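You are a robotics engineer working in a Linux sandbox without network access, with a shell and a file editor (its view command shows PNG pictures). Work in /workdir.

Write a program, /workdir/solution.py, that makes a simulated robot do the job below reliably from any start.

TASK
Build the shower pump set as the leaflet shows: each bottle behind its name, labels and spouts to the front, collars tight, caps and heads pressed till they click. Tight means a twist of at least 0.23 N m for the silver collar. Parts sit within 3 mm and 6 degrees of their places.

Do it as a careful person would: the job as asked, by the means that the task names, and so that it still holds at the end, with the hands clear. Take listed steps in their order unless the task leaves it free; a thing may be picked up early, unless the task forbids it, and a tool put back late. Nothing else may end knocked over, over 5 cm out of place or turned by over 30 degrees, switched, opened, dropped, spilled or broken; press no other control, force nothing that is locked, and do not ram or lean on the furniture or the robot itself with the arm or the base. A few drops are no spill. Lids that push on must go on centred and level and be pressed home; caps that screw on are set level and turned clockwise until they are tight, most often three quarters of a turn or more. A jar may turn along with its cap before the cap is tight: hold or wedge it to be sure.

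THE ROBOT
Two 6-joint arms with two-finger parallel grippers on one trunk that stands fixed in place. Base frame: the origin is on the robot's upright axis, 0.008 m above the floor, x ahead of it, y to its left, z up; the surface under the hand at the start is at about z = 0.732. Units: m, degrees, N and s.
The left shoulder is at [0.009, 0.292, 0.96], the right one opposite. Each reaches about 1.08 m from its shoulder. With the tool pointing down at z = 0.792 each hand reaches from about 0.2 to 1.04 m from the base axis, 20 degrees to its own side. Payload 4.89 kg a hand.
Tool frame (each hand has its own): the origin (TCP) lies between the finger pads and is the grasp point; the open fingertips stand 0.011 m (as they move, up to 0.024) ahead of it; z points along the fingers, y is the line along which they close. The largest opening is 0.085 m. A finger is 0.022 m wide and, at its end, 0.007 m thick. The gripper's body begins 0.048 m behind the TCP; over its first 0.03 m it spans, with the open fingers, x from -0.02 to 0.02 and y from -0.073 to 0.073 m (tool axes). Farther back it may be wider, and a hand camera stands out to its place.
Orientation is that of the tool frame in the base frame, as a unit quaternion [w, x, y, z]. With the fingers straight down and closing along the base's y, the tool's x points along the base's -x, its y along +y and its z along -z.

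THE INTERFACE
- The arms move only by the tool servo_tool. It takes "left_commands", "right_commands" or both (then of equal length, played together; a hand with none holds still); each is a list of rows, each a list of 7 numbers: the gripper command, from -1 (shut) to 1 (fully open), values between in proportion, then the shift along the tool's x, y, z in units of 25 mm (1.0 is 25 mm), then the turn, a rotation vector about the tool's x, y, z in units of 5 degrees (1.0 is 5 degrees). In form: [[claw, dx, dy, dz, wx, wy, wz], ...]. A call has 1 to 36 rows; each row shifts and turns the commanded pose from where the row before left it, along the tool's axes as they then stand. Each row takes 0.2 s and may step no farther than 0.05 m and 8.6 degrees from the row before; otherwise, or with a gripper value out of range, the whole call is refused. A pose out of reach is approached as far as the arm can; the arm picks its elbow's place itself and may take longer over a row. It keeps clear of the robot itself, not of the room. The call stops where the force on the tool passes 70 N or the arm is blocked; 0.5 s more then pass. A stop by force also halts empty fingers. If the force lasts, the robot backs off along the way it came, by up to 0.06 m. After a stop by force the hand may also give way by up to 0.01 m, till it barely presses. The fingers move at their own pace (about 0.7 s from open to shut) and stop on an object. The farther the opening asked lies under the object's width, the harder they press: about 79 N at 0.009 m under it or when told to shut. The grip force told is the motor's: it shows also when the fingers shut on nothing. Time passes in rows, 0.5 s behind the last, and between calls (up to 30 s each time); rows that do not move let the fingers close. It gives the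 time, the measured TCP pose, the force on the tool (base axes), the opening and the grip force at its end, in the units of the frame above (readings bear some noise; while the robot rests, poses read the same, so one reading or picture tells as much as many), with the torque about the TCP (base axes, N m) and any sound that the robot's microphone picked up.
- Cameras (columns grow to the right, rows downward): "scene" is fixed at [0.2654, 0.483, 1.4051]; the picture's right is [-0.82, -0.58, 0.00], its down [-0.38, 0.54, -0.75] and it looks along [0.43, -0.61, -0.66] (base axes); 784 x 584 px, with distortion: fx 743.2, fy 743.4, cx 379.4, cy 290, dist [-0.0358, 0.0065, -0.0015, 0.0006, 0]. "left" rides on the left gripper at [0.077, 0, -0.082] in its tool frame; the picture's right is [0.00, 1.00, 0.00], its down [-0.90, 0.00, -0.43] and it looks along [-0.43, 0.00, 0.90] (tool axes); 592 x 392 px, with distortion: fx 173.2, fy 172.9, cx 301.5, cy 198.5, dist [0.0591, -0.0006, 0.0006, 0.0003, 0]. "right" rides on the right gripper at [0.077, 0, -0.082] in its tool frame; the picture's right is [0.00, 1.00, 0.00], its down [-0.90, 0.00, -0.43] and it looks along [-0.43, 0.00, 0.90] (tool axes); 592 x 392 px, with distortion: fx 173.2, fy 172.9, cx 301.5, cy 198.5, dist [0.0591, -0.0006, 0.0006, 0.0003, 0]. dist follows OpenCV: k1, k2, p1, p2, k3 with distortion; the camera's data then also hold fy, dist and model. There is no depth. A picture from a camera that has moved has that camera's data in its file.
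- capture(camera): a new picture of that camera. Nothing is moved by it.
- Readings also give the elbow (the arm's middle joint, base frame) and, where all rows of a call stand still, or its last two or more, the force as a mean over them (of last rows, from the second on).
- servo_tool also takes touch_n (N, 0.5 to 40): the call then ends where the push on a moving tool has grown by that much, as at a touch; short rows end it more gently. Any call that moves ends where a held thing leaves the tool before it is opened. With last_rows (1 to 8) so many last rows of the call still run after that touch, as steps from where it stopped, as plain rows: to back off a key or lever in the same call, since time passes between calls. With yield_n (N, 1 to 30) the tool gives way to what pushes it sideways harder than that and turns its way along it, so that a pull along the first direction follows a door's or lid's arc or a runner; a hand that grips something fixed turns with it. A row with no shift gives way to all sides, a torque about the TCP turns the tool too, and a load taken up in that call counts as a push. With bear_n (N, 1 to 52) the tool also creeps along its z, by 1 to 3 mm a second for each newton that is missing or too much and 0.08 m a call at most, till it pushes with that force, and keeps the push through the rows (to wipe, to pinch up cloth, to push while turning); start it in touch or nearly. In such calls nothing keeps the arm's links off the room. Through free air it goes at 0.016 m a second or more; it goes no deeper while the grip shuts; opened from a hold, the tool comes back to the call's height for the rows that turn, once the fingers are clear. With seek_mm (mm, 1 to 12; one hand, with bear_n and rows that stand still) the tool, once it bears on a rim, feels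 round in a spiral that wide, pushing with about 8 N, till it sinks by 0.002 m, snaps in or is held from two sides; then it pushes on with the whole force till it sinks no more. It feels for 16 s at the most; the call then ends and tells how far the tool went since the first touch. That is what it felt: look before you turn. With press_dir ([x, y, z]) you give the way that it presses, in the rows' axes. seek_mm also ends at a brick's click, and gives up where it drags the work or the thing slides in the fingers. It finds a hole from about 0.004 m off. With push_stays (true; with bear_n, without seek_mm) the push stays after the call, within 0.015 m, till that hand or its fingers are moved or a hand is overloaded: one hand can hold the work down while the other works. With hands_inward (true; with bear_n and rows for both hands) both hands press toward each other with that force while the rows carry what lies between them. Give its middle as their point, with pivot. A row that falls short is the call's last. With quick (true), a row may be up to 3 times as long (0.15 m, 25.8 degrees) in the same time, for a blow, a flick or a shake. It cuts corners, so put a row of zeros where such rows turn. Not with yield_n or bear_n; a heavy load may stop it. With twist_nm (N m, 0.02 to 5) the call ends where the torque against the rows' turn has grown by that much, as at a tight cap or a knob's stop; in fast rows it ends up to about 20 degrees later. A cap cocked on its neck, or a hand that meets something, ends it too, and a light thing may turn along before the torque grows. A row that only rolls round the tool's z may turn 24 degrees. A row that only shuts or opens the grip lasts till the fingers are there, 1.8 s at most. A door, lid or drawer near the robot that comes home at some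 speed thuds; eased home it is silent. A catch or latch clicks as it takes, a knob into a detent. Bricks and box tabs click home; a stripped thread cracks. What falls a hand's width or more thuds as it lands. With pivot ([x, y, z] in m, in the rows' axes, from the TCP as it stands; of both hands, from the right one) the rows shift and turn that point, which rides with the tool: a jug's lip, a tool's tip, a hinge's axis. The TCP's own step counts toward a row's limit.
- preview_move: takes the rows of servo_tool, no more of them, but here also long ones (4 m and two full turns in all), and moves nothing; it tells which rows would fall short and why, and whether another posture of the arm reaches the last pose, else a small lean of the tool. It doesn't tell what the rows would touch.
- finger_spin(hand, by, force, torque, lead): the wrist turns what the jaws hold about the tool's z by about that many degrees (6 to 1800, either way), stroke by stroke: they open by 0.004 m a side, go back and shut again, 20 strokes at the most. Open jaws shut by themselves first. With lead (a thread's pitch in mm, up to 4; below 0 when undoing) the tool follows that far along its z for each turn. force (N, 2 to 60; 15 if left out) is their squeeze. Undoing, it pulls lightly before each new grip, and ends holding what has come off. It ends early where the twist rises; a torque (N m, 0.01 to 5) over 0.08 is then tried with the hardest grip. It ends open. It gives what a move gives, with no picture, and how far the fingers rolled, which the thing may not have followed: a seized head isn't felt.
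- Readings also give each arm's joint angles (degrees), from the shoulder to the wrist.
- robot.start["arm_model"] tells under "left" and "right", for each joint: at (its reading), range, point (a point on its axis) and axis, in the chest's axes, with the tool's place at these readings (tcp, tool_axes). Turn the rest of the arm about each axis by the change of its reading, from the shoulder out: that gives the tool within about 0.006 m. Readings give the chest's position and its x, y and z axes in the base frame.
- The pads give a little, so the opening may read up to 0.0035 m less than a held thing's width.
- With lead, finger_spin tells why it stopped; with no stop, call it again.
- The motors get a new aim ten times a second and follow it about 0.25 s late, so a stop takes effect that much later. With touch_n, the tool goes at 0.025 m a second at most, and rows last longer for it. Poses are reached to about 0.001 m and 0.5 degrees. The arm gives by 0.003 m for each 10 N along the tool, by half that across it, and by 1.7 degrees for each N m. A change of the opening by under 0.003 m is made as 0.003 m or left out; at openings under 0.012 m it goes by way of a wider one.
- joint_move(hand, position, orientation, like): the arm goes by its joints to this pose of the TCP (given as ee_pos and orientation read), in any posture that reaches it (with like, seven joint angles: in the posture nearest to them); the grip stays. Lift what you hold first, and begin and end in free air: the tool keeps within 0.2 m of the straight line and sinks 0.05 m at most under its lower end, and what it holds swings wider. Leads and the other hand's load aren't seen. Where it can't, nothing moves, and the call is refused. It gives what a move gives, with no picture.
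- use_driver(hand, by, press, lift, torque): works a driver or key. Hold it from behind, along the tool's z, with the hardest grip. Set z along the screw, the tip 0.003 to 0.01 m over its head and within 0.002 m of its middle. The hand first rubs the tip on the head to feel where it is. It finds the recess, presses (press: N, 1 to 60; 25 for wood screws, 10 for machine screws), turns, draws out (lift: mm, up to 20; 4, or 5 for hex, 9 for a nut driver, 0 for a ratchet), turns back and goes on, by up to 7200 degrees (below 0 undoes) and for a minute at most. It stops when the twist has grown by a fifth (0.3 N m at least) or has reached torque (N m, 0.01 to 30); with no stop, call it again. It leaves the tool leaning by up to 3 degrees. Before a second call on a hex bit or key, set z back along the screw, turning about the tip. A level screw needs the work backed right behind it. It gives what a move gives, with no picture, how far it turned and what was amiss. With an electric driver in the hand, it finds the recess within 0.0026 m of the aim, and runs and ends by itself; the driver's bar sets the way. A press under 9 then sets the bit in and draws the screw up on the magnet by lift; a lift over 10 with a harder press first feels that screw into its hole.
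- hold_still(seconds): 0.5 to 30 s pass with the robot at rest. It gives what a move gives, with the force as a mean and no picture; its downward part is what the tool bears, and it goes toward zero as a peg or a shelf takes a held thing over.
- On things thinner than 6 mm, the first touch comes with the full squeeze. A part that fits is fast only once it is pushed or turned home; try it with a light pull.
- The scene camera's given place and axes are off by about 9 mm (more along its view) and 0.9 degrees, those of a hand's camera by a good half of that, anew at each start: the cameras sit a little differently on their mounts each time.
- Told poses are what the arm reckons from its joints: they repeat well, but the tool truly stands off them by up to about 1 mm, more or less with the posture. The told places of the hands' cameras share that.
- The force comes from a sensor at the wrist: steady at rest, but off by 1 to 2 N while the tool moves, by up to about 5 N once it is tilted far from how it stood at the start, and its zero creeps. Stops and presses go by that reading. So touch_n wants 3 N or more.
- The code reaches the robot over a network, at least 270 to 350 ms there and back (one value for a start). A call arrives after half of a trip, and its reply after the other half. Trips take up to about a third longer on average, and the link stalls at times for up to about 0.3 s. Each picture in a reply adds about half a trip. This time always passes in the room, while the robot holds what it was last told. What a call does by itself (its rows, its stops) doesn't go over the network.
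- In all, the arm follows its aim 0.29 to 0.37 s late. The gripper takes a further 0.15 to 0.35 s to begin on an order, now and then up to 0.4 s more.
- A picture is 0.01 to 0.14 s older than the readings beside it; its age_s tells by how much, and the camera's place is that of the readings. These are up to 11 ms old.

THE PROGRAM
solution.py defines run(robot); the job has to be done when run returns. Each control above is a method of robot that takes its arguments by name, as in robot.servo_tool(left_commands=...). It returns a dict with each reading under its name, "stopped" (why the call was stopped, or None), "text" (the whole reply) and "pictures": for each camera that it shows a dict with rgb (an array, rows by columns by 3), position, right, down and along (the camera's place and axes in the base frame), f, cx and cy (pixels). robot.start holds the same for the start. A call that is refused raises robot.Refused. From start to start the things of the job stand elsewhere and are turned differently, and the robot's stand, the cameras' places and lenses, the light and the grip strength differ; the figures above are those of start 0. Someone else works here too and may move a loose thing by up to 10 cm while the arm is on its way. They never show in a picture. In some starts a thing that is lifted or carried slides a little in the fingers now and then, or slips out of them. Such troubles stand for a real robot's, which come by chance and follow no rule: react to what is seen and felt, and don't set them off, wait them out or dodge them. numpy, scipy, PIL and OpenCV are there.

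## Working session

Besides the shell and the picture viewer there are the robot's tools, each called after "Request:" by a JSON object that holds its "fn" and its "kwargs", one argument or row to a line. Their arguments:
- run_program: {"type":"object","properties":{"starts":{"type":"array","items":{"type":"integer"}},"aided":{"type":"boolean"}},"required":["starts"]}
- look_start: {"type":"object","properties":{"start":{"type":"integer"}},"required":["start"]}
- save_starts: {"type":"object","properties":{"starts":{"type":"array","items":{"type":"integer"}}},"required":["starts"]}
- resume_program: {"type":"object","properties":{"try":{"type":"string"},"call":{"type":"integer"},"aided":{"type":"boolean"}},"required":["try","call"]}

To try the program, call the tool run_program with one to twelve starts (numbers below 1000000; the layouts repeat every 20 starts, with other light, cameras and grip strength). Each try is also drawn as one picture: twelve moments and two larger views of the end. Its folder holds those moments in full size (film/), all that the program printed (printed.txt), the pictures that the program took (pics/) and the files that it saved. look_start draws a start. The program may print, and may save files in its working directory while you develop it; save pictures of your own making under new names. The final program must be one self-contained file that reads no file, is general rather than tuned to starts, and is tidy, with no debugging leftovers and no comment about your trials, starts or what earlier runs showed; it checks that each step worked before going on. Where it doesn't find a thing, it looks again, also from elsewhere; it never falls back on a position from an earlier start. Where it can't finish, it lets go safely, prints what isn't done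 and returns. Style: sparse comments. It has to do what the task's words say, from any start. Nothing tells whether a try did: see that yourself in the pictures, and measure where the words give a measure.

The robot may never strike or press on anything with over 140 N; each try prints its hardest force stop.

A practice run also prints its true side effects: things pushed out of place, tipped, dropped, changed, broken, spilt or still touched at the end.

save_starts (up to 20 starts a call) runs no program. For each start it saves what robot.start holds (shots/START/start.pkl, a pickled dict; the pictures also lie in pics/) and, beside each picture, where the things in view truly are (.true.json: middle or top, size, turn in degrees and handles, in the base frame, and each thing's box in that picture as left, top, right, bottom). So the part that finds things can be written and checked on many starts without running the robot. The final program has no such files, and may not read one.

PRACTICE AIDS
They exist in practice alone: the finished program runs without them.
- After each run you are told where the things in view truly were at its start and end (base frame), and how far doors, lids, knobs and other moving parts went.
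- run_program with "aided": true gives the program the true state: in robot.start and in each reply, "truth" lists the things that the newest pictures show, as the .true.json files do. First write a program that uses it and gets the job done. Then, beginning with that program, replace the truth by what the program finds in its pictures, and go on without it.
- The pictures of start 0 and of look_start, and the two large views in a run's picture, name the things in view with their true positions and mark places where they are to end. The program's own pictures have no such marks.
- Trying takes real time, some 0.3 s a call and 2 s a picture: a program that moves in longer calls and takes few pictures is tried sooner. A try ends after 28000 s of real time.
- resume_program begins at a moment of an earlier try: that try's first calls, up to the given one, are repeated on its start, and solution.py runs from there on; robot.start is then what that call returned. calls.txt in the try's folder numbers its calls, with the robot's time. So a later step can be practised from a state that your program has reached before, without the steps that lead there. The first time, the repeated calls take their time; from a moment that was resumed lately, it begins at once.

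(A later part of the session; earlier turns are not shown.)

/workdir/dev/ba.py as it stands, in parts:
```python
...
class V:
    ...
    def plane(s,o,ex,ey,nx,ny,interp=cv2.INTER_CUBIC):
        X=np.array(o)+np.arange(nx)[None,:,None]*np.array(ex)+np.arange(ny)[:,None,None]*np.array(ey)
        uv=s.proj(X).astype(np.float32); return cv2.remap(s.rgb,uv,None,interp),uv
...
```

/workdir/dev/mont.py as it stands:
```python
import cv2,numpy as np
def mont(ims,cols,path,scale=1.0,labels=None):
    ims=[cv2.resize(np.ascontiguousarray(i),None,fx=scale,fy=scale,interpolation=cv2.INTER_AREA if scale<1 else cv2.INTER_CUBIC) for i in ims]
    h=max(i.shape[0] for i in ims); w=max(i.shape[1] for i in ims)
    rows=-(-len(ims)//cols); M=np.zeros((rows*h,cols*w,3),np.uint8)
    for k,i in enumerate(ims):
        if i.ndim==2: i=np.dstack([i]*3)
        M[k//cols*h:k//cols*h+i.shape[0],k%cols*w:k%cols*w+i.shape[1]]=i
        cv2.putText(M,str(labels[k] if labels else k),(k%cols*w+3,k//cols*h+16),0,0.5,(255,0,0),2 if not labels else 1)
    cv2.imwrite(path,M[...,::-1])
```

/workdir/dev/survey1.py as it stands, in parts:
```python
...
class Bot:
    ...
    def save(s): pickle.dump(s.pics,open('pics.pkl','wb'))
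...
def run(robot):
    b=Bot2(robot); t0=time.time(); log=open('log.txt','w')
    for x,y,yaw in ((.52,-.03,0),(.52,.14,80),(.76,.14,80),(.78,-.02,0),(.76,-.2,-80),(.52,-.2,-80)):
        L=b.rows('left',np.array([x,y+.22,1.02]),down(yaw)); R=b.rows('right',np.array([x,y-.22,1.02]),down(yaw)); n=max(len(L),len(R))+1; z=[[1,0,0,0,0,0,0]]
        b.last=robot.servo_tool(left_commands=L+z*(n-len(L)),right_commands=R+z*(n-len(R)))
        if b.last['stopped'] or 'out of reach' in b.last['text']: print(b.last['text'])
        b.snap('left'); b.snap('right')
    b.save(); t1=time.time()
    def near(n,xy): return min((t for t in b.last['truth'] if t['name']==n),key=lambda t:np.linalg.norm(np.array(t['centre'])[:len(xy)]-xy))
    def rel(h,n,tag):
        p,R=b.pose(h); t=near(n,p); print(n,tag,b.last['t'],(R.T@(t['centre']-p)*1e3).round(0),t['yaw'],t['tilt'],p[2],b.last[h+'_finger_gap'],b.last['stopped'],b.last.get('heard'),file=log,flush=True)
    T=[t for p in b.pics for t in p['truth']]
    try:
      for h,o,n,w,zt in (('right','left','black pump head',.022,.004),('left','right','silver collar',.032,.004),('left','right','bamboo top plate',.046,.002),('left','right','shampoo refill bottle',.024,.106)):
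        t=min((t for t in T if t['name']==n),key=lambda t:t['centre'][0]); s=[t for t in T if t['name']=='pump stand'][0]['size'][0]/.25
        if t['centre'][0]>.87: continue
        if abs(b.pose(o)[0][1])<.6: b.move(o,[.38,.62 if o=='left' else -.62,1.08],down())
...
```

```bash
cd /workdir; python3 - <<'E'
s=open('dev/survey1.py').read()
s=s[:s.index('    b.save(); t1=')]+'    b.save()\n'
open('solution.py','w').write(s)
import pickle,sys,numpy as np,cv2
sys.path.insert(0,'dev')
from mont import mont
from ba import V
P=pickle.load(open('runs/016_start0/pics.pkl','rb'))
ims=[]
for p in P:
    v=V(p); t,R=p['pose']; k=0 if abs(R[:,0]@v.R[:,0])>.7 else 1
    st=.0005; im,_=v.plane(t-R[:,k]*.14-R[:,2]*.29,R[:,k]*st,R[:,2]*st,560,660)
    im=(255*(im/255.)**.6).astype(np.uint8)
    for a in range(-140,141,20):
        x=int((a+140)/.5); im[::4,x:x+1]=(0,255,255); cv2.putText(im,str(a),(x,655),0,.33,(255,0,0))
    for a in range(-280,41,20):
        y=int((a+290)/.5); im[y:y+1,::4]=(0,255,255); cv2.putText(im,str(a),(0,y),0,.33,(255,0,0))
    ims.append(im); print(k,p['gap'],R.T@(v.C-t))
mont(ims,3,'pics/m.png')
E
```

```text
0 0.0851 [-0.00234474  0.58076221 -0.10719668]
0 0.0452 [-0.00234474  0.58076221 -0.10719668]
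0 0.0203 [-0.00234474  0.58076221 -0.10719668]
1 0.0848 [ 0.58012382 -0.00093265 -0.11077586]
1 0.0448 [ 0.58016703 -0.00101447 -0.11073793]
1 0.02 [ 0.58012382 -0.00093265 -0.11077586]
```

View /workdir/pics/m.png

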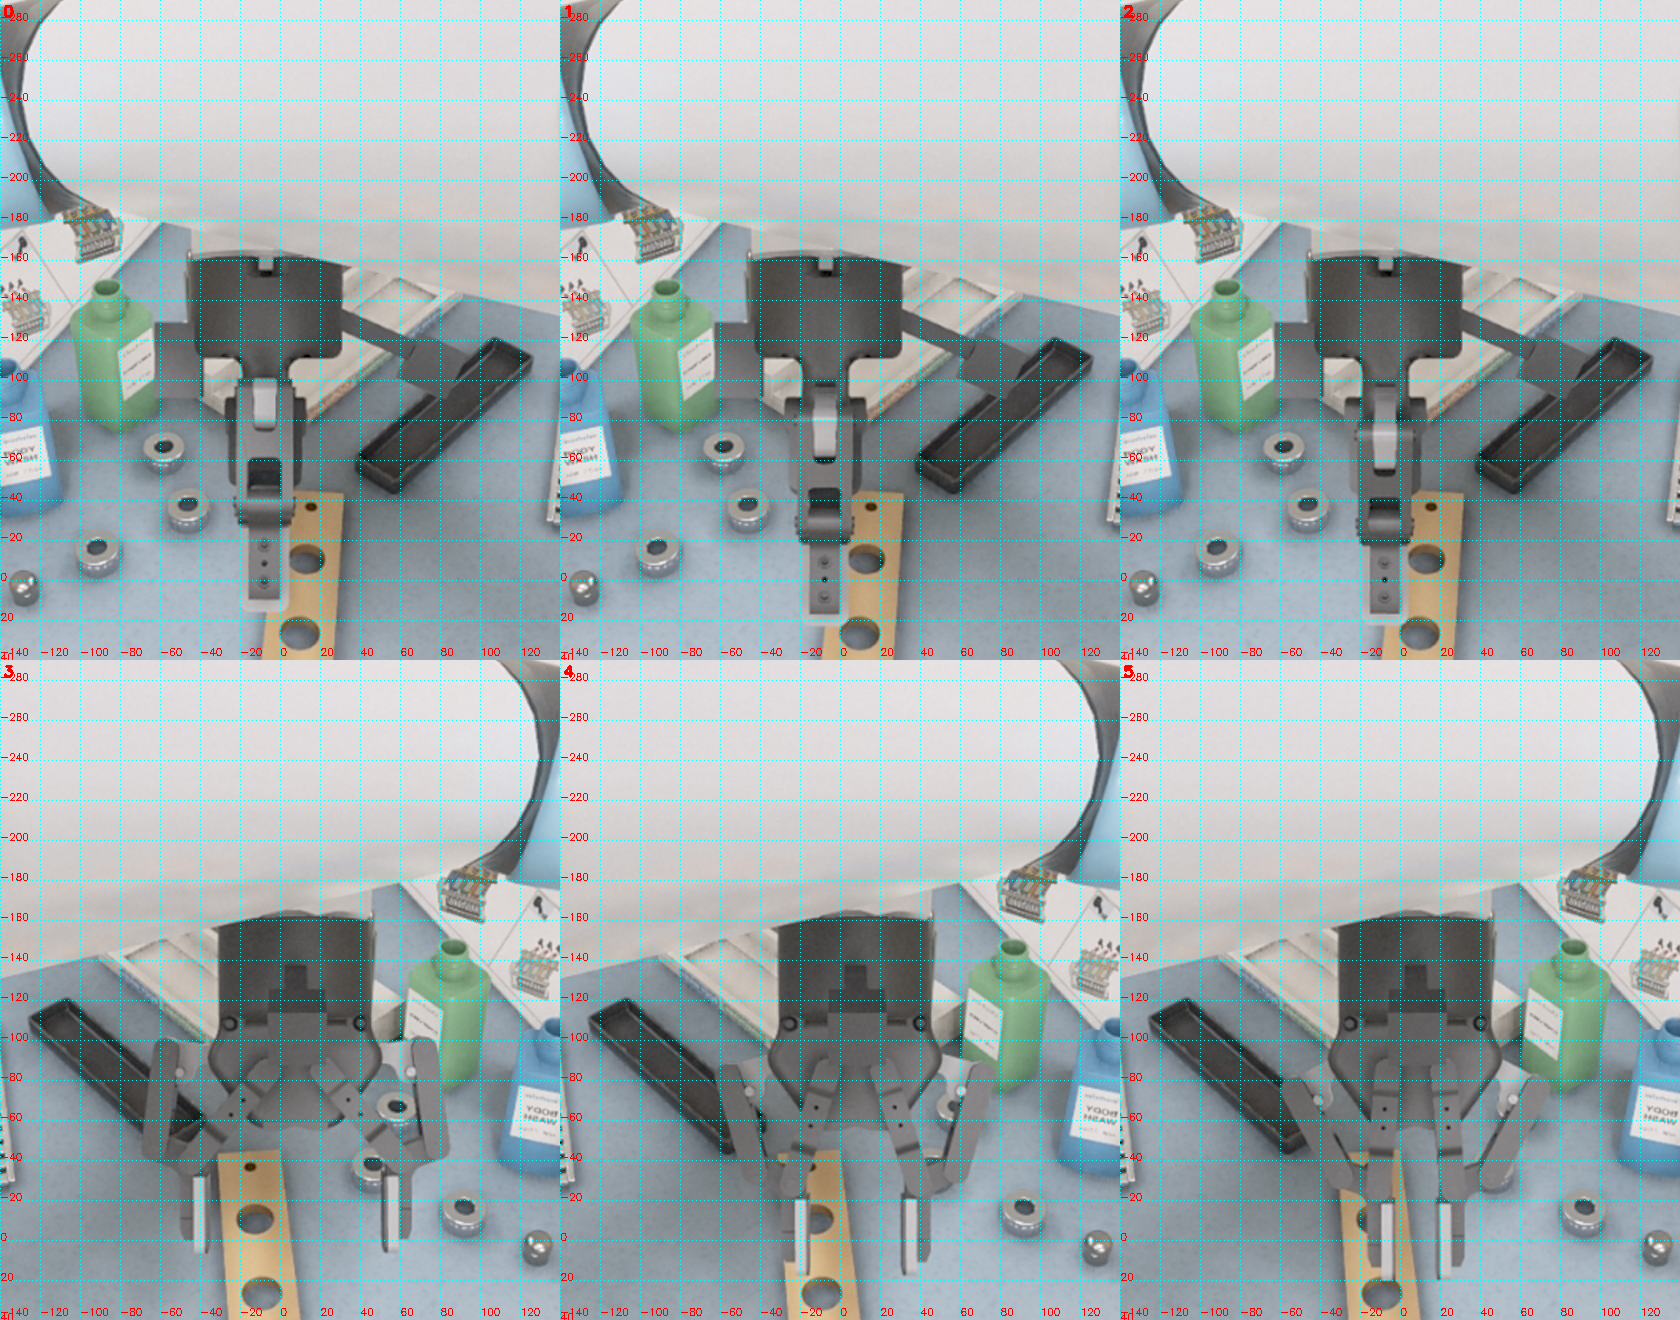

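Request:
{"fn": "run_program", "kwargs": {
  "starts": [20,24,28,30,32,35,37,38],
  "aided": true
}}

```text
start 20: the program ran to its end; ended at 23 s after 18 calls; force stops 0; side effects: none; picture: runs/017_start20/film.png
truly, at the start (base frame, m): pump stand middle [0.683, -0.176, 0.8], turned -97.0 degrees; black drip tray middle [0.54, -0.152, 0.74], turned -97.0 degrees; drip grate middle [0.442, -0.187, 0.744], turned 110.0 degrees; shampoo refill bottle middle [0.758, 0.195, 0.795], turned -87.0 degrees; white pump middle [0.736, -0.392, 0.823], turned -115.0 degrees; conditioner refill bottle middle [0.761, -0.009, 0.795], turned -94.0 degrees; white pump middle [0.717, -0.434, 0.823], turned -115.0 degrees; body wash refill bottle middle [0.76, 0.1, 0.795], turned -128.0 degrees; white pump middle [0.698, -0.475, 0.823], turned -115.0 degrees; bamboo top plate middle [0.516, 0.093, 0.737], turned 120.0 degrees; silver collar middle [0.696, 0.015, 0.74], turned -84.0 degrees; black pump head middle [0.567, -0.339, 0.742], turned -56.0 degrees; silver collar middle [0.644, 0.051, 0.74], turned -96.0 degrees; black pump head middle [0.543, -0.393, 0.742], turned -89.0 degrees; silver collar middle [0.672, 0.119, 0.74], turned 11.0 degrees; black pump head middle [0.582, -0.473, 0.742], turned -129.0 degrees
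truly, at the end (base frame, m): pump stand middle [0.683, -0.176, 0.8], turned -97.0 degrees; black drip tray middle [0.54, -0.152, 0.74], turned -97.0 degrees; drip grate middle [0.442, -0.187, 0.744], turned 110.0 degrees; shampoo refill bottle middle [0.758, 0.195, 0.795], turned -87.0 degrees; white pump middle [0.736, -0.392, 0.823], turned -115.0 degrees; conditioner refill bottle middle [0.761, -0.009, 0.795], turned -94.0 degrees; white pump middle [0.717, -0.434, 0.823], turned -115.0 degrees; body wash refill bottle middle [0.76, 0.1, 0.795], turned -128.0 degrees; white pump middle [0.698, -0.475, 0.823], turned -115.0 degrees; bamboo top plate middle [0.516, 0.093, 0.737], turned 120.0 degrees; silver collar middle [0.696, 0.015, 0.74], turned -84.0 degrees; black pump head middle [0.567, -0.339, 0.742], turned -56.0 degrees; silver collar middle [0.644, 0.051, 0.74], turned -96.0 degrees; black pump head middle [0.543, -0.393, 0.742], turned -89.0 degrees; silver collar middle [0.672, 0.119, 0.74], turned 11.0 degrees; black pump head middle [0.582, -0.473, 0.742], turned -129.0 degrees

start 24: the program ran to its end; ended at 22 s after 18 calls; force stops 0; side effects: none; picture: runs/017_start24/film.png
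truly, at the start (base frame, m): pump stand middle [0.746, -0.074, 0.807], turned -89.0 degrees; black drip tray middle [0.545, -0.105, 0.744], turned -33.0 degrees; drip grate middle [0.493, -0.279, 0.748], turned 19.0 degrees; shampoo refill bottle middle [0.813, 0.315, 0.801], turned -70.0 degrees; white pump middle [0.811, -0.271, 0.831], turned -94.0 degrees; conditioner refill bottle middle [0.825, 0.109, 0.801], turned -107.0 degrees; white pump middle [0.807, -0.319, 0.831], turned -94.0 degrees; body wash refill bottle middle [0.806, 0.233, 0.801], turned -114.0 degrees; white pump middle [0.803, -0.366, 0.831], turned -94.0 degrees; bamboo top plate middle [0.543, 0.231, 0.741], turned -92.0 degrees; silver collar middle [0.752, 0.103, 0.744], turned -111.0 degrees; black pump head middle [0.694, -0.25, 0.746], turned 111.0 degrees; silver collar middle [0.608, 0.039, 0.744], turned -120.0 degrees; black pump head middle [0.667, -0.299, 0.746], turned -94.0 degrees; silver collar middle [0.655, 0.107, 0.744], turned 82.0 degrees; black pump head middle [0.634, -0.367, 0.746], turned 152.0 degrees
truly, at the end (base frame, m): pump stand middle [0.746, -0.074, 0.807], turned -89.0 degrees; black drip tray middle [0.545, -0.105, 0.744], turned -33.0 degrees; drip grate middle [0.493, -0.279, 0.748], turned 19.0 degrees; shampoo refill bottle middle [0.813, 0.315, 0.801], turned -70.0 degrees; white pump middle [0.811, -0.271, 0.831], turned -94.0 degrees; conditioner refill bottle middle [0.825, 0.109, 0.801], turned -107.0 degrees; white pump middle [0.807, -0.319, 0.831], turned -94.0 degrees; body wash refill bottle middle [0.806, 0.233, 0.801], turned -114.0 degrees; white pump middle [0.803, -0.366, 0.831], turned -94.0 degrees; bamboo top plate middle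 [0.543, 0.231, 0.741], turned -92.0 degrees; silver collar middle [0.752, 0.103, 0.744], turned -111.0 degrees; black pump head middle [0.694, -0.25, 0.746], turned 111.0 degrees; silver collar middle [0.608, 0.039, 0.744], turned -120.0 degrees; black pump head middle [0.667, -0.299, 0.746], turned -94.0 degrees; silver collar middle [0.655, 0.107, 0.744], turned 82.0 degrees; black pump head middle [0.634, -0.367, 0.746], turned 152.0 degrees

start 28: the program ran to its end; ended at 22 s after 18 calls; force stops 0; side effects: none; picture: runs/017_start28/film.png
truly, at the start (base frame, m): pump stand middle [0.74, -0.079, 0.795], turned -97.0 degrees; black drip tray middle [0.55, -0.096, 0.739], turned 18.0 degrees; drip grate middle [0.42, -0.229, 0.742], turned 2.0 degrees; shampoo refill bottle middle [0.799, 0.263, 0.79], turned -80.0 degrees; white pump middle [0.747, -0.274, 0.817], turned -96.0 degrees; conditioner refill bottle middle [0.747, 0.084, 0.79], turned -6.0 degrees; white pump middle [0.743, -0.317, 0.817], turned -96.0 degrees; body wash refill bottle middle [0.83, 0.186, 0.79], turned 166.0 degrees; white pump middle [0.738, -0.36, 0.817], turned -96.0 degrees; bamboo top plate middle [0.604, 0.149, 0.735], turned -101.0 degrees; silver collar middle [0.681, 0.09, 0.738], turned -84.0 degrees; black pump head middle [0.573, -0.195, 0.74], turned -124.0 degrees; silver collar middle [0.768, 0.187, 0.738], turned -27.0 degrees; black pump head middle [0.65, -0.245, 0.74], turned -57.0 degrees; silver collar middle [0.694, 0.218, 0.738], turned 57.0 degrees; black pump head middle [0.63, -0.378, 0.74], turned -176.0 degrees
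truly, at the end (base frame, m): pump stand middle [0.74, -0.079, 0.795], turned -97.0 degrees; black drip tray middle [0.55, -0.096, 0.739], turned 18.0 degrees; drip grate middle [0.42, -0.229, 0.742], turned 2.0 degrees; shampoo refill bottle middle [0.799, 0.263, 0.79], turned -80.0 degrees; white pump middle [0.747, -0.274, 0.817], turned -96.0 degrees; conditioner refill bottle middle [0.747, 0.084, 0.79], turned -6.0 degrees; white pump middle [0.743, -0.317, 0.817], turned -96.0 degrees; body wash refill bottle middle [0.83, 0.186, 0.79], turned 166.0 degrees; white pump middle [0.738, -0.36, 0.817], turned -96.0 degrees; bamboo top plate middle [0.604, 0.149, 0.735], turned -101.0 degrees; silver collar middle [0.681, 0.09, 0.738], turned -84.0 degrees; black pump head middle [0.573, -0.195, 0.74], turned -124.0 degrees; silver collar middle [0.768, 0.187, 0.738], turned -27.0 degrees; black pump head middle [0.65, -0.245, 0.74], turned -57.0 degrees; silver collar middle [0.694, 0.218, 0.738], turned 57.0 degrees; black pump head middle [0.63, -0.378, 0.74], turned -176.0 degrees

start 30: the program ran to its end; ended at 22 s after 18 calls; force stops 0; side effects: none; picture: runs/017_start30/film.png
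truly, at the start (base frame, m): pump stand middle [0.837, -0.095, 0.816], turned -74.0 degrees; black drip tray middle [0.566, -0.099, 0.758], turned 154.0 degrees; drip grate middle [0.642, -0.281, 0.761], turned 81.0 degrees; shampoo refill bottle middle [0.88, 0.29, 0.81], turned -107.0 degrees; white pump middle [0.847, -0.311, 0.838], turned -87.0 degrees; conditioner refill bottle middle [0.855, 0.107, 0.81], turned -98.0 degrees; white pump middle [0.85, -0.355, 0.838], turned -87.0 degrees; body wash refill bottle middle [0.82, 0.19, 0.81], turned -108.0 degrees; white pump middle [0.853, -0.399, 0.838], turned -87.0 degrees; bamboo top plate middle [0.575, 0.118, 0.754], turned -21.0 degrees; silver collar middle [0.699, 0.001, 0.757], turned 67.0 degrees; black pump head middle [0.751, -0.268, 0.759], turned -92.0 degrees; silver collar middle [0.748, 0.13, 0.757], turned -87.0 degrees; black pump head middle [0.76, -0.318, 0.759], turned -89.0 degrees; silver collar middle [0.778, 0.255, 0.757], turned -80.0 degrees; black pump head middle [0.744, -0.392, 0.759], turned -73.0 degrees
truly, at the end (base frame, m): pump stand middle [0.837, -0.095, 0.816], turned -74.0 degrees; black drip tray middle [0.566, -0.099, 0.758], turned 154.0 degrees; drip grate middle [0.642, -0.281, 0.761], turned 81.0 degrees; shampoo refill bottle middle [0.88, 0.29, 0.81], turned -107.0 degrees; white pump middle [0.847, -0.311, 0.838], turned -87.0 degrees; conditioner refill bottle middle [0.855, 0.107, 0.81], turned -98.0 degrees; white pump middle [0.85, -0.355, 0.838], turned -87.0 degrees; body wash refill bottle middle [0.82, 0.19, 0.81], turned -108.0 degrees; white pump middle [0.853, -0.399, 0.838], turned -87.0 degrees; bamboo top plate middle [0.575, 0.118,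 0.754], turned -21.0 degrees; silver collar middle [0.699, 0.001, 0.757], turned 67.0 degrees; black pump head middle [0.751, -0.268, 0.759], turned -92.0 degrees; silver collar middle [0.748, 0.13, 0.757], turned -87.0 degrees; black pump head middle [0.76, -0.318, 0.759], turned -89.0 degrees; silver collar middle [0.778, 0.255, 0.757], turned -80.0 degrees; black pump head middle [0.744, -0.392, 0.759], turned -73.0 degrees

start 32: the program ran to its end; ended at 24 s after 18 calls; force stops 0; side effects: none; picture: runs/017_start32/film.png
truly, at the start (base frame, m): pump stand middle [0.766, -0.197, 0.802], turned 75.0 degrees; black drip tray middle [0.554, -0.218, 0.745], turned 53.0 degrees; drip grate middle [0.422, -0.416, 0.748], turned 41.0 degrees; shampoo refill bottle middle [0.85, 0.079, 0.796], turned -102.0 degrees; white pump middle [0.762, -0.417, 0.823], turned -111.0 degrees; conditioner refill bottle middle [0.743, -0.015, 0.796], turned -119.0 degrees; white pump middle [0.746, -0.457, 0.823], turned -111.0 degrees; body wash refill bottle middle [0.779, 0.076, 0.796], turned -104.0 degrees; white pump middle [0.73, -0.498, 0.823], turned -111.0 degrees; bamboo top plate middle [0.513, 0.166, 0.742], turned -109.0 degrees; silver collar middle [0.665, -0.048, 0.745], turned -62.0 degrees; black pump head middle [0.565, -0.344, 0.747], turned -82.0 degrees; silver collar middle [0.657, 0.028, 0.745], turned -98.0 degrees; black pump head middle [0.645, -0.387, 0.747], turned -93.0 degrees; silver collar middle [0.65, 0.132, 0.745], turned 14.0 degrees; black pump head middle [0.615, -0.474, 0.747], turned -81.0 degrees
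truly, at the end (base frame, m): pump stand middle [0.766, -0.197, 0.802], turned 75.0 degrees; black drip tray middle [0.554, -0.218, 0.745], turned 53.0 degrees; drip grate middle [0.422, -0.416, 0.748], turned 41.0 degrees; shampoo refill bottle middle [0.85, 0.079, 0.796], turned -102.0 degrees; white pump middle [0.762, -0.417, 0.823], turned -111.0 degrees; conditioner refill bottle middle [0.743, -0.015, 0.796], turned -119.0 degrees; white pump middle [0.746, -0.457, 0.823], turned -111.0 degrees; body wash refill bottle middle [0.779, 0.076, 0.796], turned -104.0 degrees; white pump middle [0.73, -0.498, 0.823], turned -111.0 degrees; bamboo top plate middle [0.513, 0.166, 0.742], turned -109.0 degrees; silver collar middle [0.665, -0.048, 0.745], turned -62.0 degrees; black pump head middle [0.565, -0.344, 0.747], turned -82.0 degrees; silver collar middle [0.657, 0.028, 0.745], turned -98.0 degrees; black pump head middle [0.645, -0.387, 0.747], turned -93.0 degrees; silver collar middle [0.65, 0.132, 0.745], turned 14.0 degrees; black pump head middle [0.615, -0.474, 0.747], turned -81.0 degrees

start 35: the program ran to its end; ended at 24 s after 18 calls; force stops 0; side effects: none; picture: runs/017_start35/film.png
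truly, at the start (base frame, m): pump stand middle [0.795, -0.164, 0.81], turned 79.0 degrees; black drip tray middle [0.549, -0.074, 0.748], turned 163.0 degrees; drip grate middle [0.5, -0.246, 0.752], turned 35.0 degrees; shampoo refill bottle middle [0.828, 0.204, 0.804], turned 77.0 degrees; white pump middle [0.783, -0.356, 0.834], turned -92.0 degrees; conditioner refill bottle middle [0.846, 0.022, 0.804], turned -121.0 degrees; white pump middle [0.782, -0.403, 0.834], turned -92.0 degrees; body wash refill bottle middle [0.825, 0.107, 0.804], turned -66.0 degrees; white pump middle [0.78, -0.45, 0.834], turned -92.0 degrees; bamboo top plate middle [0.461, 0.122, 0.745], turned -139.0 degrees; silver collar middle [0.724, 0.043, 0.748], turned 175.0 degrees; black pump head middle [0.636, -0.199, 0.75], turned -44.0 degrees; silver collar middle [0.622, 0.044, 0.748], turned -98.0 degrees; black pump head middle [0.686, -0.342, 0.75], turned -74.0 degrees; silver collar middle [0.624, 0.112, 0.748], turned -95.0 degrees; black pump head middle [0.533, -0.426, 0.75], turned -61.0 degrees
truly, at the end (base frame, m): pump stand middle [0.795, -0.164, 0.81], turned 79.0 degrees; black drip tray middle [0.549, -0.074, 0.748], turned 163.0 degrees; drip grate middle [0.5, -0.246, 0.752], turned 35.0 degrees; shampoo refill bottle middle [0.828, 0.204, 0.804], turned 77.0 degrees; white pump middle [0.783, -0.356, 0.834], turned -92.0 degrees; conditioner refill bottle middle [0.846, 0.022, 0.804], turned -121.0 degrees; white pump middle [0.782, -0.403, 0.834], turned -92.0 degrees; body wash refill bottle middle [0.825, 0.107, 0.804], turned -66.0 degrees; white pump middle [0.78, -0.45, 0.834], turned -92.0 degrees; bamboo top plate middle [0.461, 0.122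, 0.745], turned -139.0 degrees; silver collar middle [0.724, 0.043, 0.748], turned 175.0 degrees; black pump head middle [0.636, -0.199, 0.75], turned -44.0 degrees; silver collar middle [0.622, 0.044, 0.748], turned -98.0 degrees; black pump head middle [0.686, -0.342, 0.75], turned -74.0 degrees; silver collar middle [0.624, 0.112, 0.748], turned -95.0 degrees; black pump head middle [0.533, -0.426, 0.75], turned -61.0 degrees

start 37: the program ran to its end; ended at 23 s after 18 calls; force stops 0; side effects: none; picture: runs/017_start37/film.png
truly, at the start (base frame, m): pump stand middle [0.724, -0.067, 0.811], turned -100.0 degrees; black drip tray middle [0.452, -0.178, 0.755], turned -105.0 degrees; drip grate middle [0.584, -0.12, 0.758], turned -87.0 degrees; shampoo refill bottle middle [0.74, 0.327, 0.806], turned 110.0 degrees; white pump middle [0.758, -0.261, 0.833], turned -96.0 degrees; conditioner refill bottle middle [0.789, 0.131, 0.806], turned -118.0 degrees; white pump middle [0.753, -0.304, 0.833], turned -96.0 degrees; body wash refill bottle middle [0.71, 0.182, 0.806], turned -84.0 degrees; white pump middle [0.749, -0.346, 0.833], turned -96.0 degrees; bamboo top plate middle [0.483, 0.113, 0.751], turned -110.0 degrees; silver collar middle [0.592, 0.024, 0.754], turned -86.0 degrees; black pump head middle [0.647, -0.239, 0.756], turned -87.0 degrees; silver collar middle [0.582, 0.185, 0.754], turned -81.0 degrees; black pump head middle [0.589, -0.313, 0.756], turned -107.0 degrees; silver collar middle [0.662, 0.239, 0.754], turned -84.0 degrees; black pump head middle [0.66, -0.376, 0.756], turned 131.0 degrees
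truly, at the end (base frame, m): pump stand middle [0.724, -0.067, 0.811], turned -100.0 degrees; black drip tray middle [0.452, -0.178, 0.755], turned -105.0 degrees; drip grate middle [0.584, -0.12, 0.758], turned -87.0 degrees; shampoo refill bottle middle [0.74, 0.327, 0.806], turned 110.0 degrees; white pump middle [0.758, -0.261, 0.833], turned -96.0 degrees; conditioner refill bottle middle [0.789, 0.131, 0.806], turned -118.0 degrees; white pump middle [0.753, -0.304, 0.833], turned -96.0 degrees; body wash refill bottle middle [0.71, 0.182, 0.806], turned -84.0 degrees; white pump middle [0.749, -0.346, 0.833], turned -96.0 degrees; bamboo top plate middle [0.483, 0.113, 0.751], turned -110.0 degrees; silver collar middle [0.592, 0.024, 0.754], turned -86.0 degrees; black pump head middle [0.647, -0.239, 0.756], turned -87.0 degrees; silver collar middle [0.582, 0.185, 0.754], turned -81.0 degrees; black pump head middle [0.589, -0.313, 0.756], turned -107.0 degrees; silver collar middle [0.662, 0.239, 0.754], turned -84.0 degrees; black pump head middle [0.66, -0.376, 0.756], turned 131.0 degrees

start 38: the program ran to its end; ended at 23 s after 18 calls; force stops 0; side effects: none; picture: runs/017_start38/film.png
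truly, at the start (base frame, m): pump stand middle [0.69, -0.117, 0.809], turned -117.0 degrees; black drip tray middle [0.423, -0.203, 0.751], turned 92.0 degrees; drip grate middle [0.442, -0.449, 0.755], turned -53.0 degrees; shampoo refill bottle middle [0.806, 0.203, 0.804], turned 16.0 degrees; white pump middle [0.753, -0.319, 0.831], turned -99.0 degrees; conditioner refill bottle middle [0.721, 0.073, 0.804], turned -99.0 degrees; white pump middle [0.746, -0.363, 0.831], turned -99.0 degrees; body wash refill bottle middle [0.717, 0.179, 0.804], turned -85.0 degrees; white pump middle [0.738, -0.407, 0.831], turned -99.0 degrees; bamboo top plate middle [0.415, 0.034, 0.748], turned -54.0 degrees; silver collar middle [0.548, 0.009, 0.751], turned -80.0 degrees; black pump head middle [0.506, -0.171, 0.753], turned -99.0 degrees; silver collar middle [0.616, 0.072, 0.751], turned -45.0 degrees; black pump head middle [0.548, -0.294, 0.753], turned -114.0 degrees; silver collar middle [0.574, 0.206, 0.751], turned -101.0 degrees; black pump head middle [0.586, -0.417, 0.753], turned -50.0 degrees
truly, at the end (base frame, m): pump stand middle [0.69, -0.117, 0.809], turned -117.0 degrees; black drip tray middle [0.423, -0.203, 0.751], turned 92.0 degrees; drip grate middle [0.442, -0.449, 0.755], turned -53.0 degrees; shampoo refill bottle middle [0.806, 0.203, 0.804], turned 16.0 degrees; white pump middle [0.753, -0.319, 0.831], turned -99.0 degrees; conditioner refill bottle middle [0.721, 0.073, 0.804], turned -99.0 degrees; white pump middle [0.746, -0.363, 0.831], turned -99.0 degrees; body wash refill bottle middle [0.717, 0.179, 0.804], turned -85.0 degrees; white pump middle [0.738, -0.407, 0.831], turned -99.0 degrees; bamboo top plate middle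 [0.415, 0.034, 0.748], turned -54.0 degrees; silver collar middle [0.548, 0.009, 0.751], turned -80.0 degrees; black pump head middle [0.506, -0.171, 0.753], turned -99.0 degrees; silver collar middle [0.616, 0.072, 0.751], turned -45.0 degrees; black pump head middle [0.548, -0.294, 0.753], turned -114.0 degrees; silver collar middle [0.574, 0.206, 0.751], turned -101.0 degrees; black pump head middle [0.586, -0.417, 0.753], turned -50.0 degrees
```

```bash
cd /workdir
ls runs | tail -9; ls runs/015_start26/film
```

```text
016_start0
017_start20
017_start24
017_start28
017_start30
017_start32
017_start35
017_start37
017_start38
00_0s.png
01_14s.png
02_19s.png
03_32s.png
04_44s.png
05_49s.png
06_60s.png
07_66s.png
08_80s.png
09_91s.png
10_99s.png
11_111s.png
```

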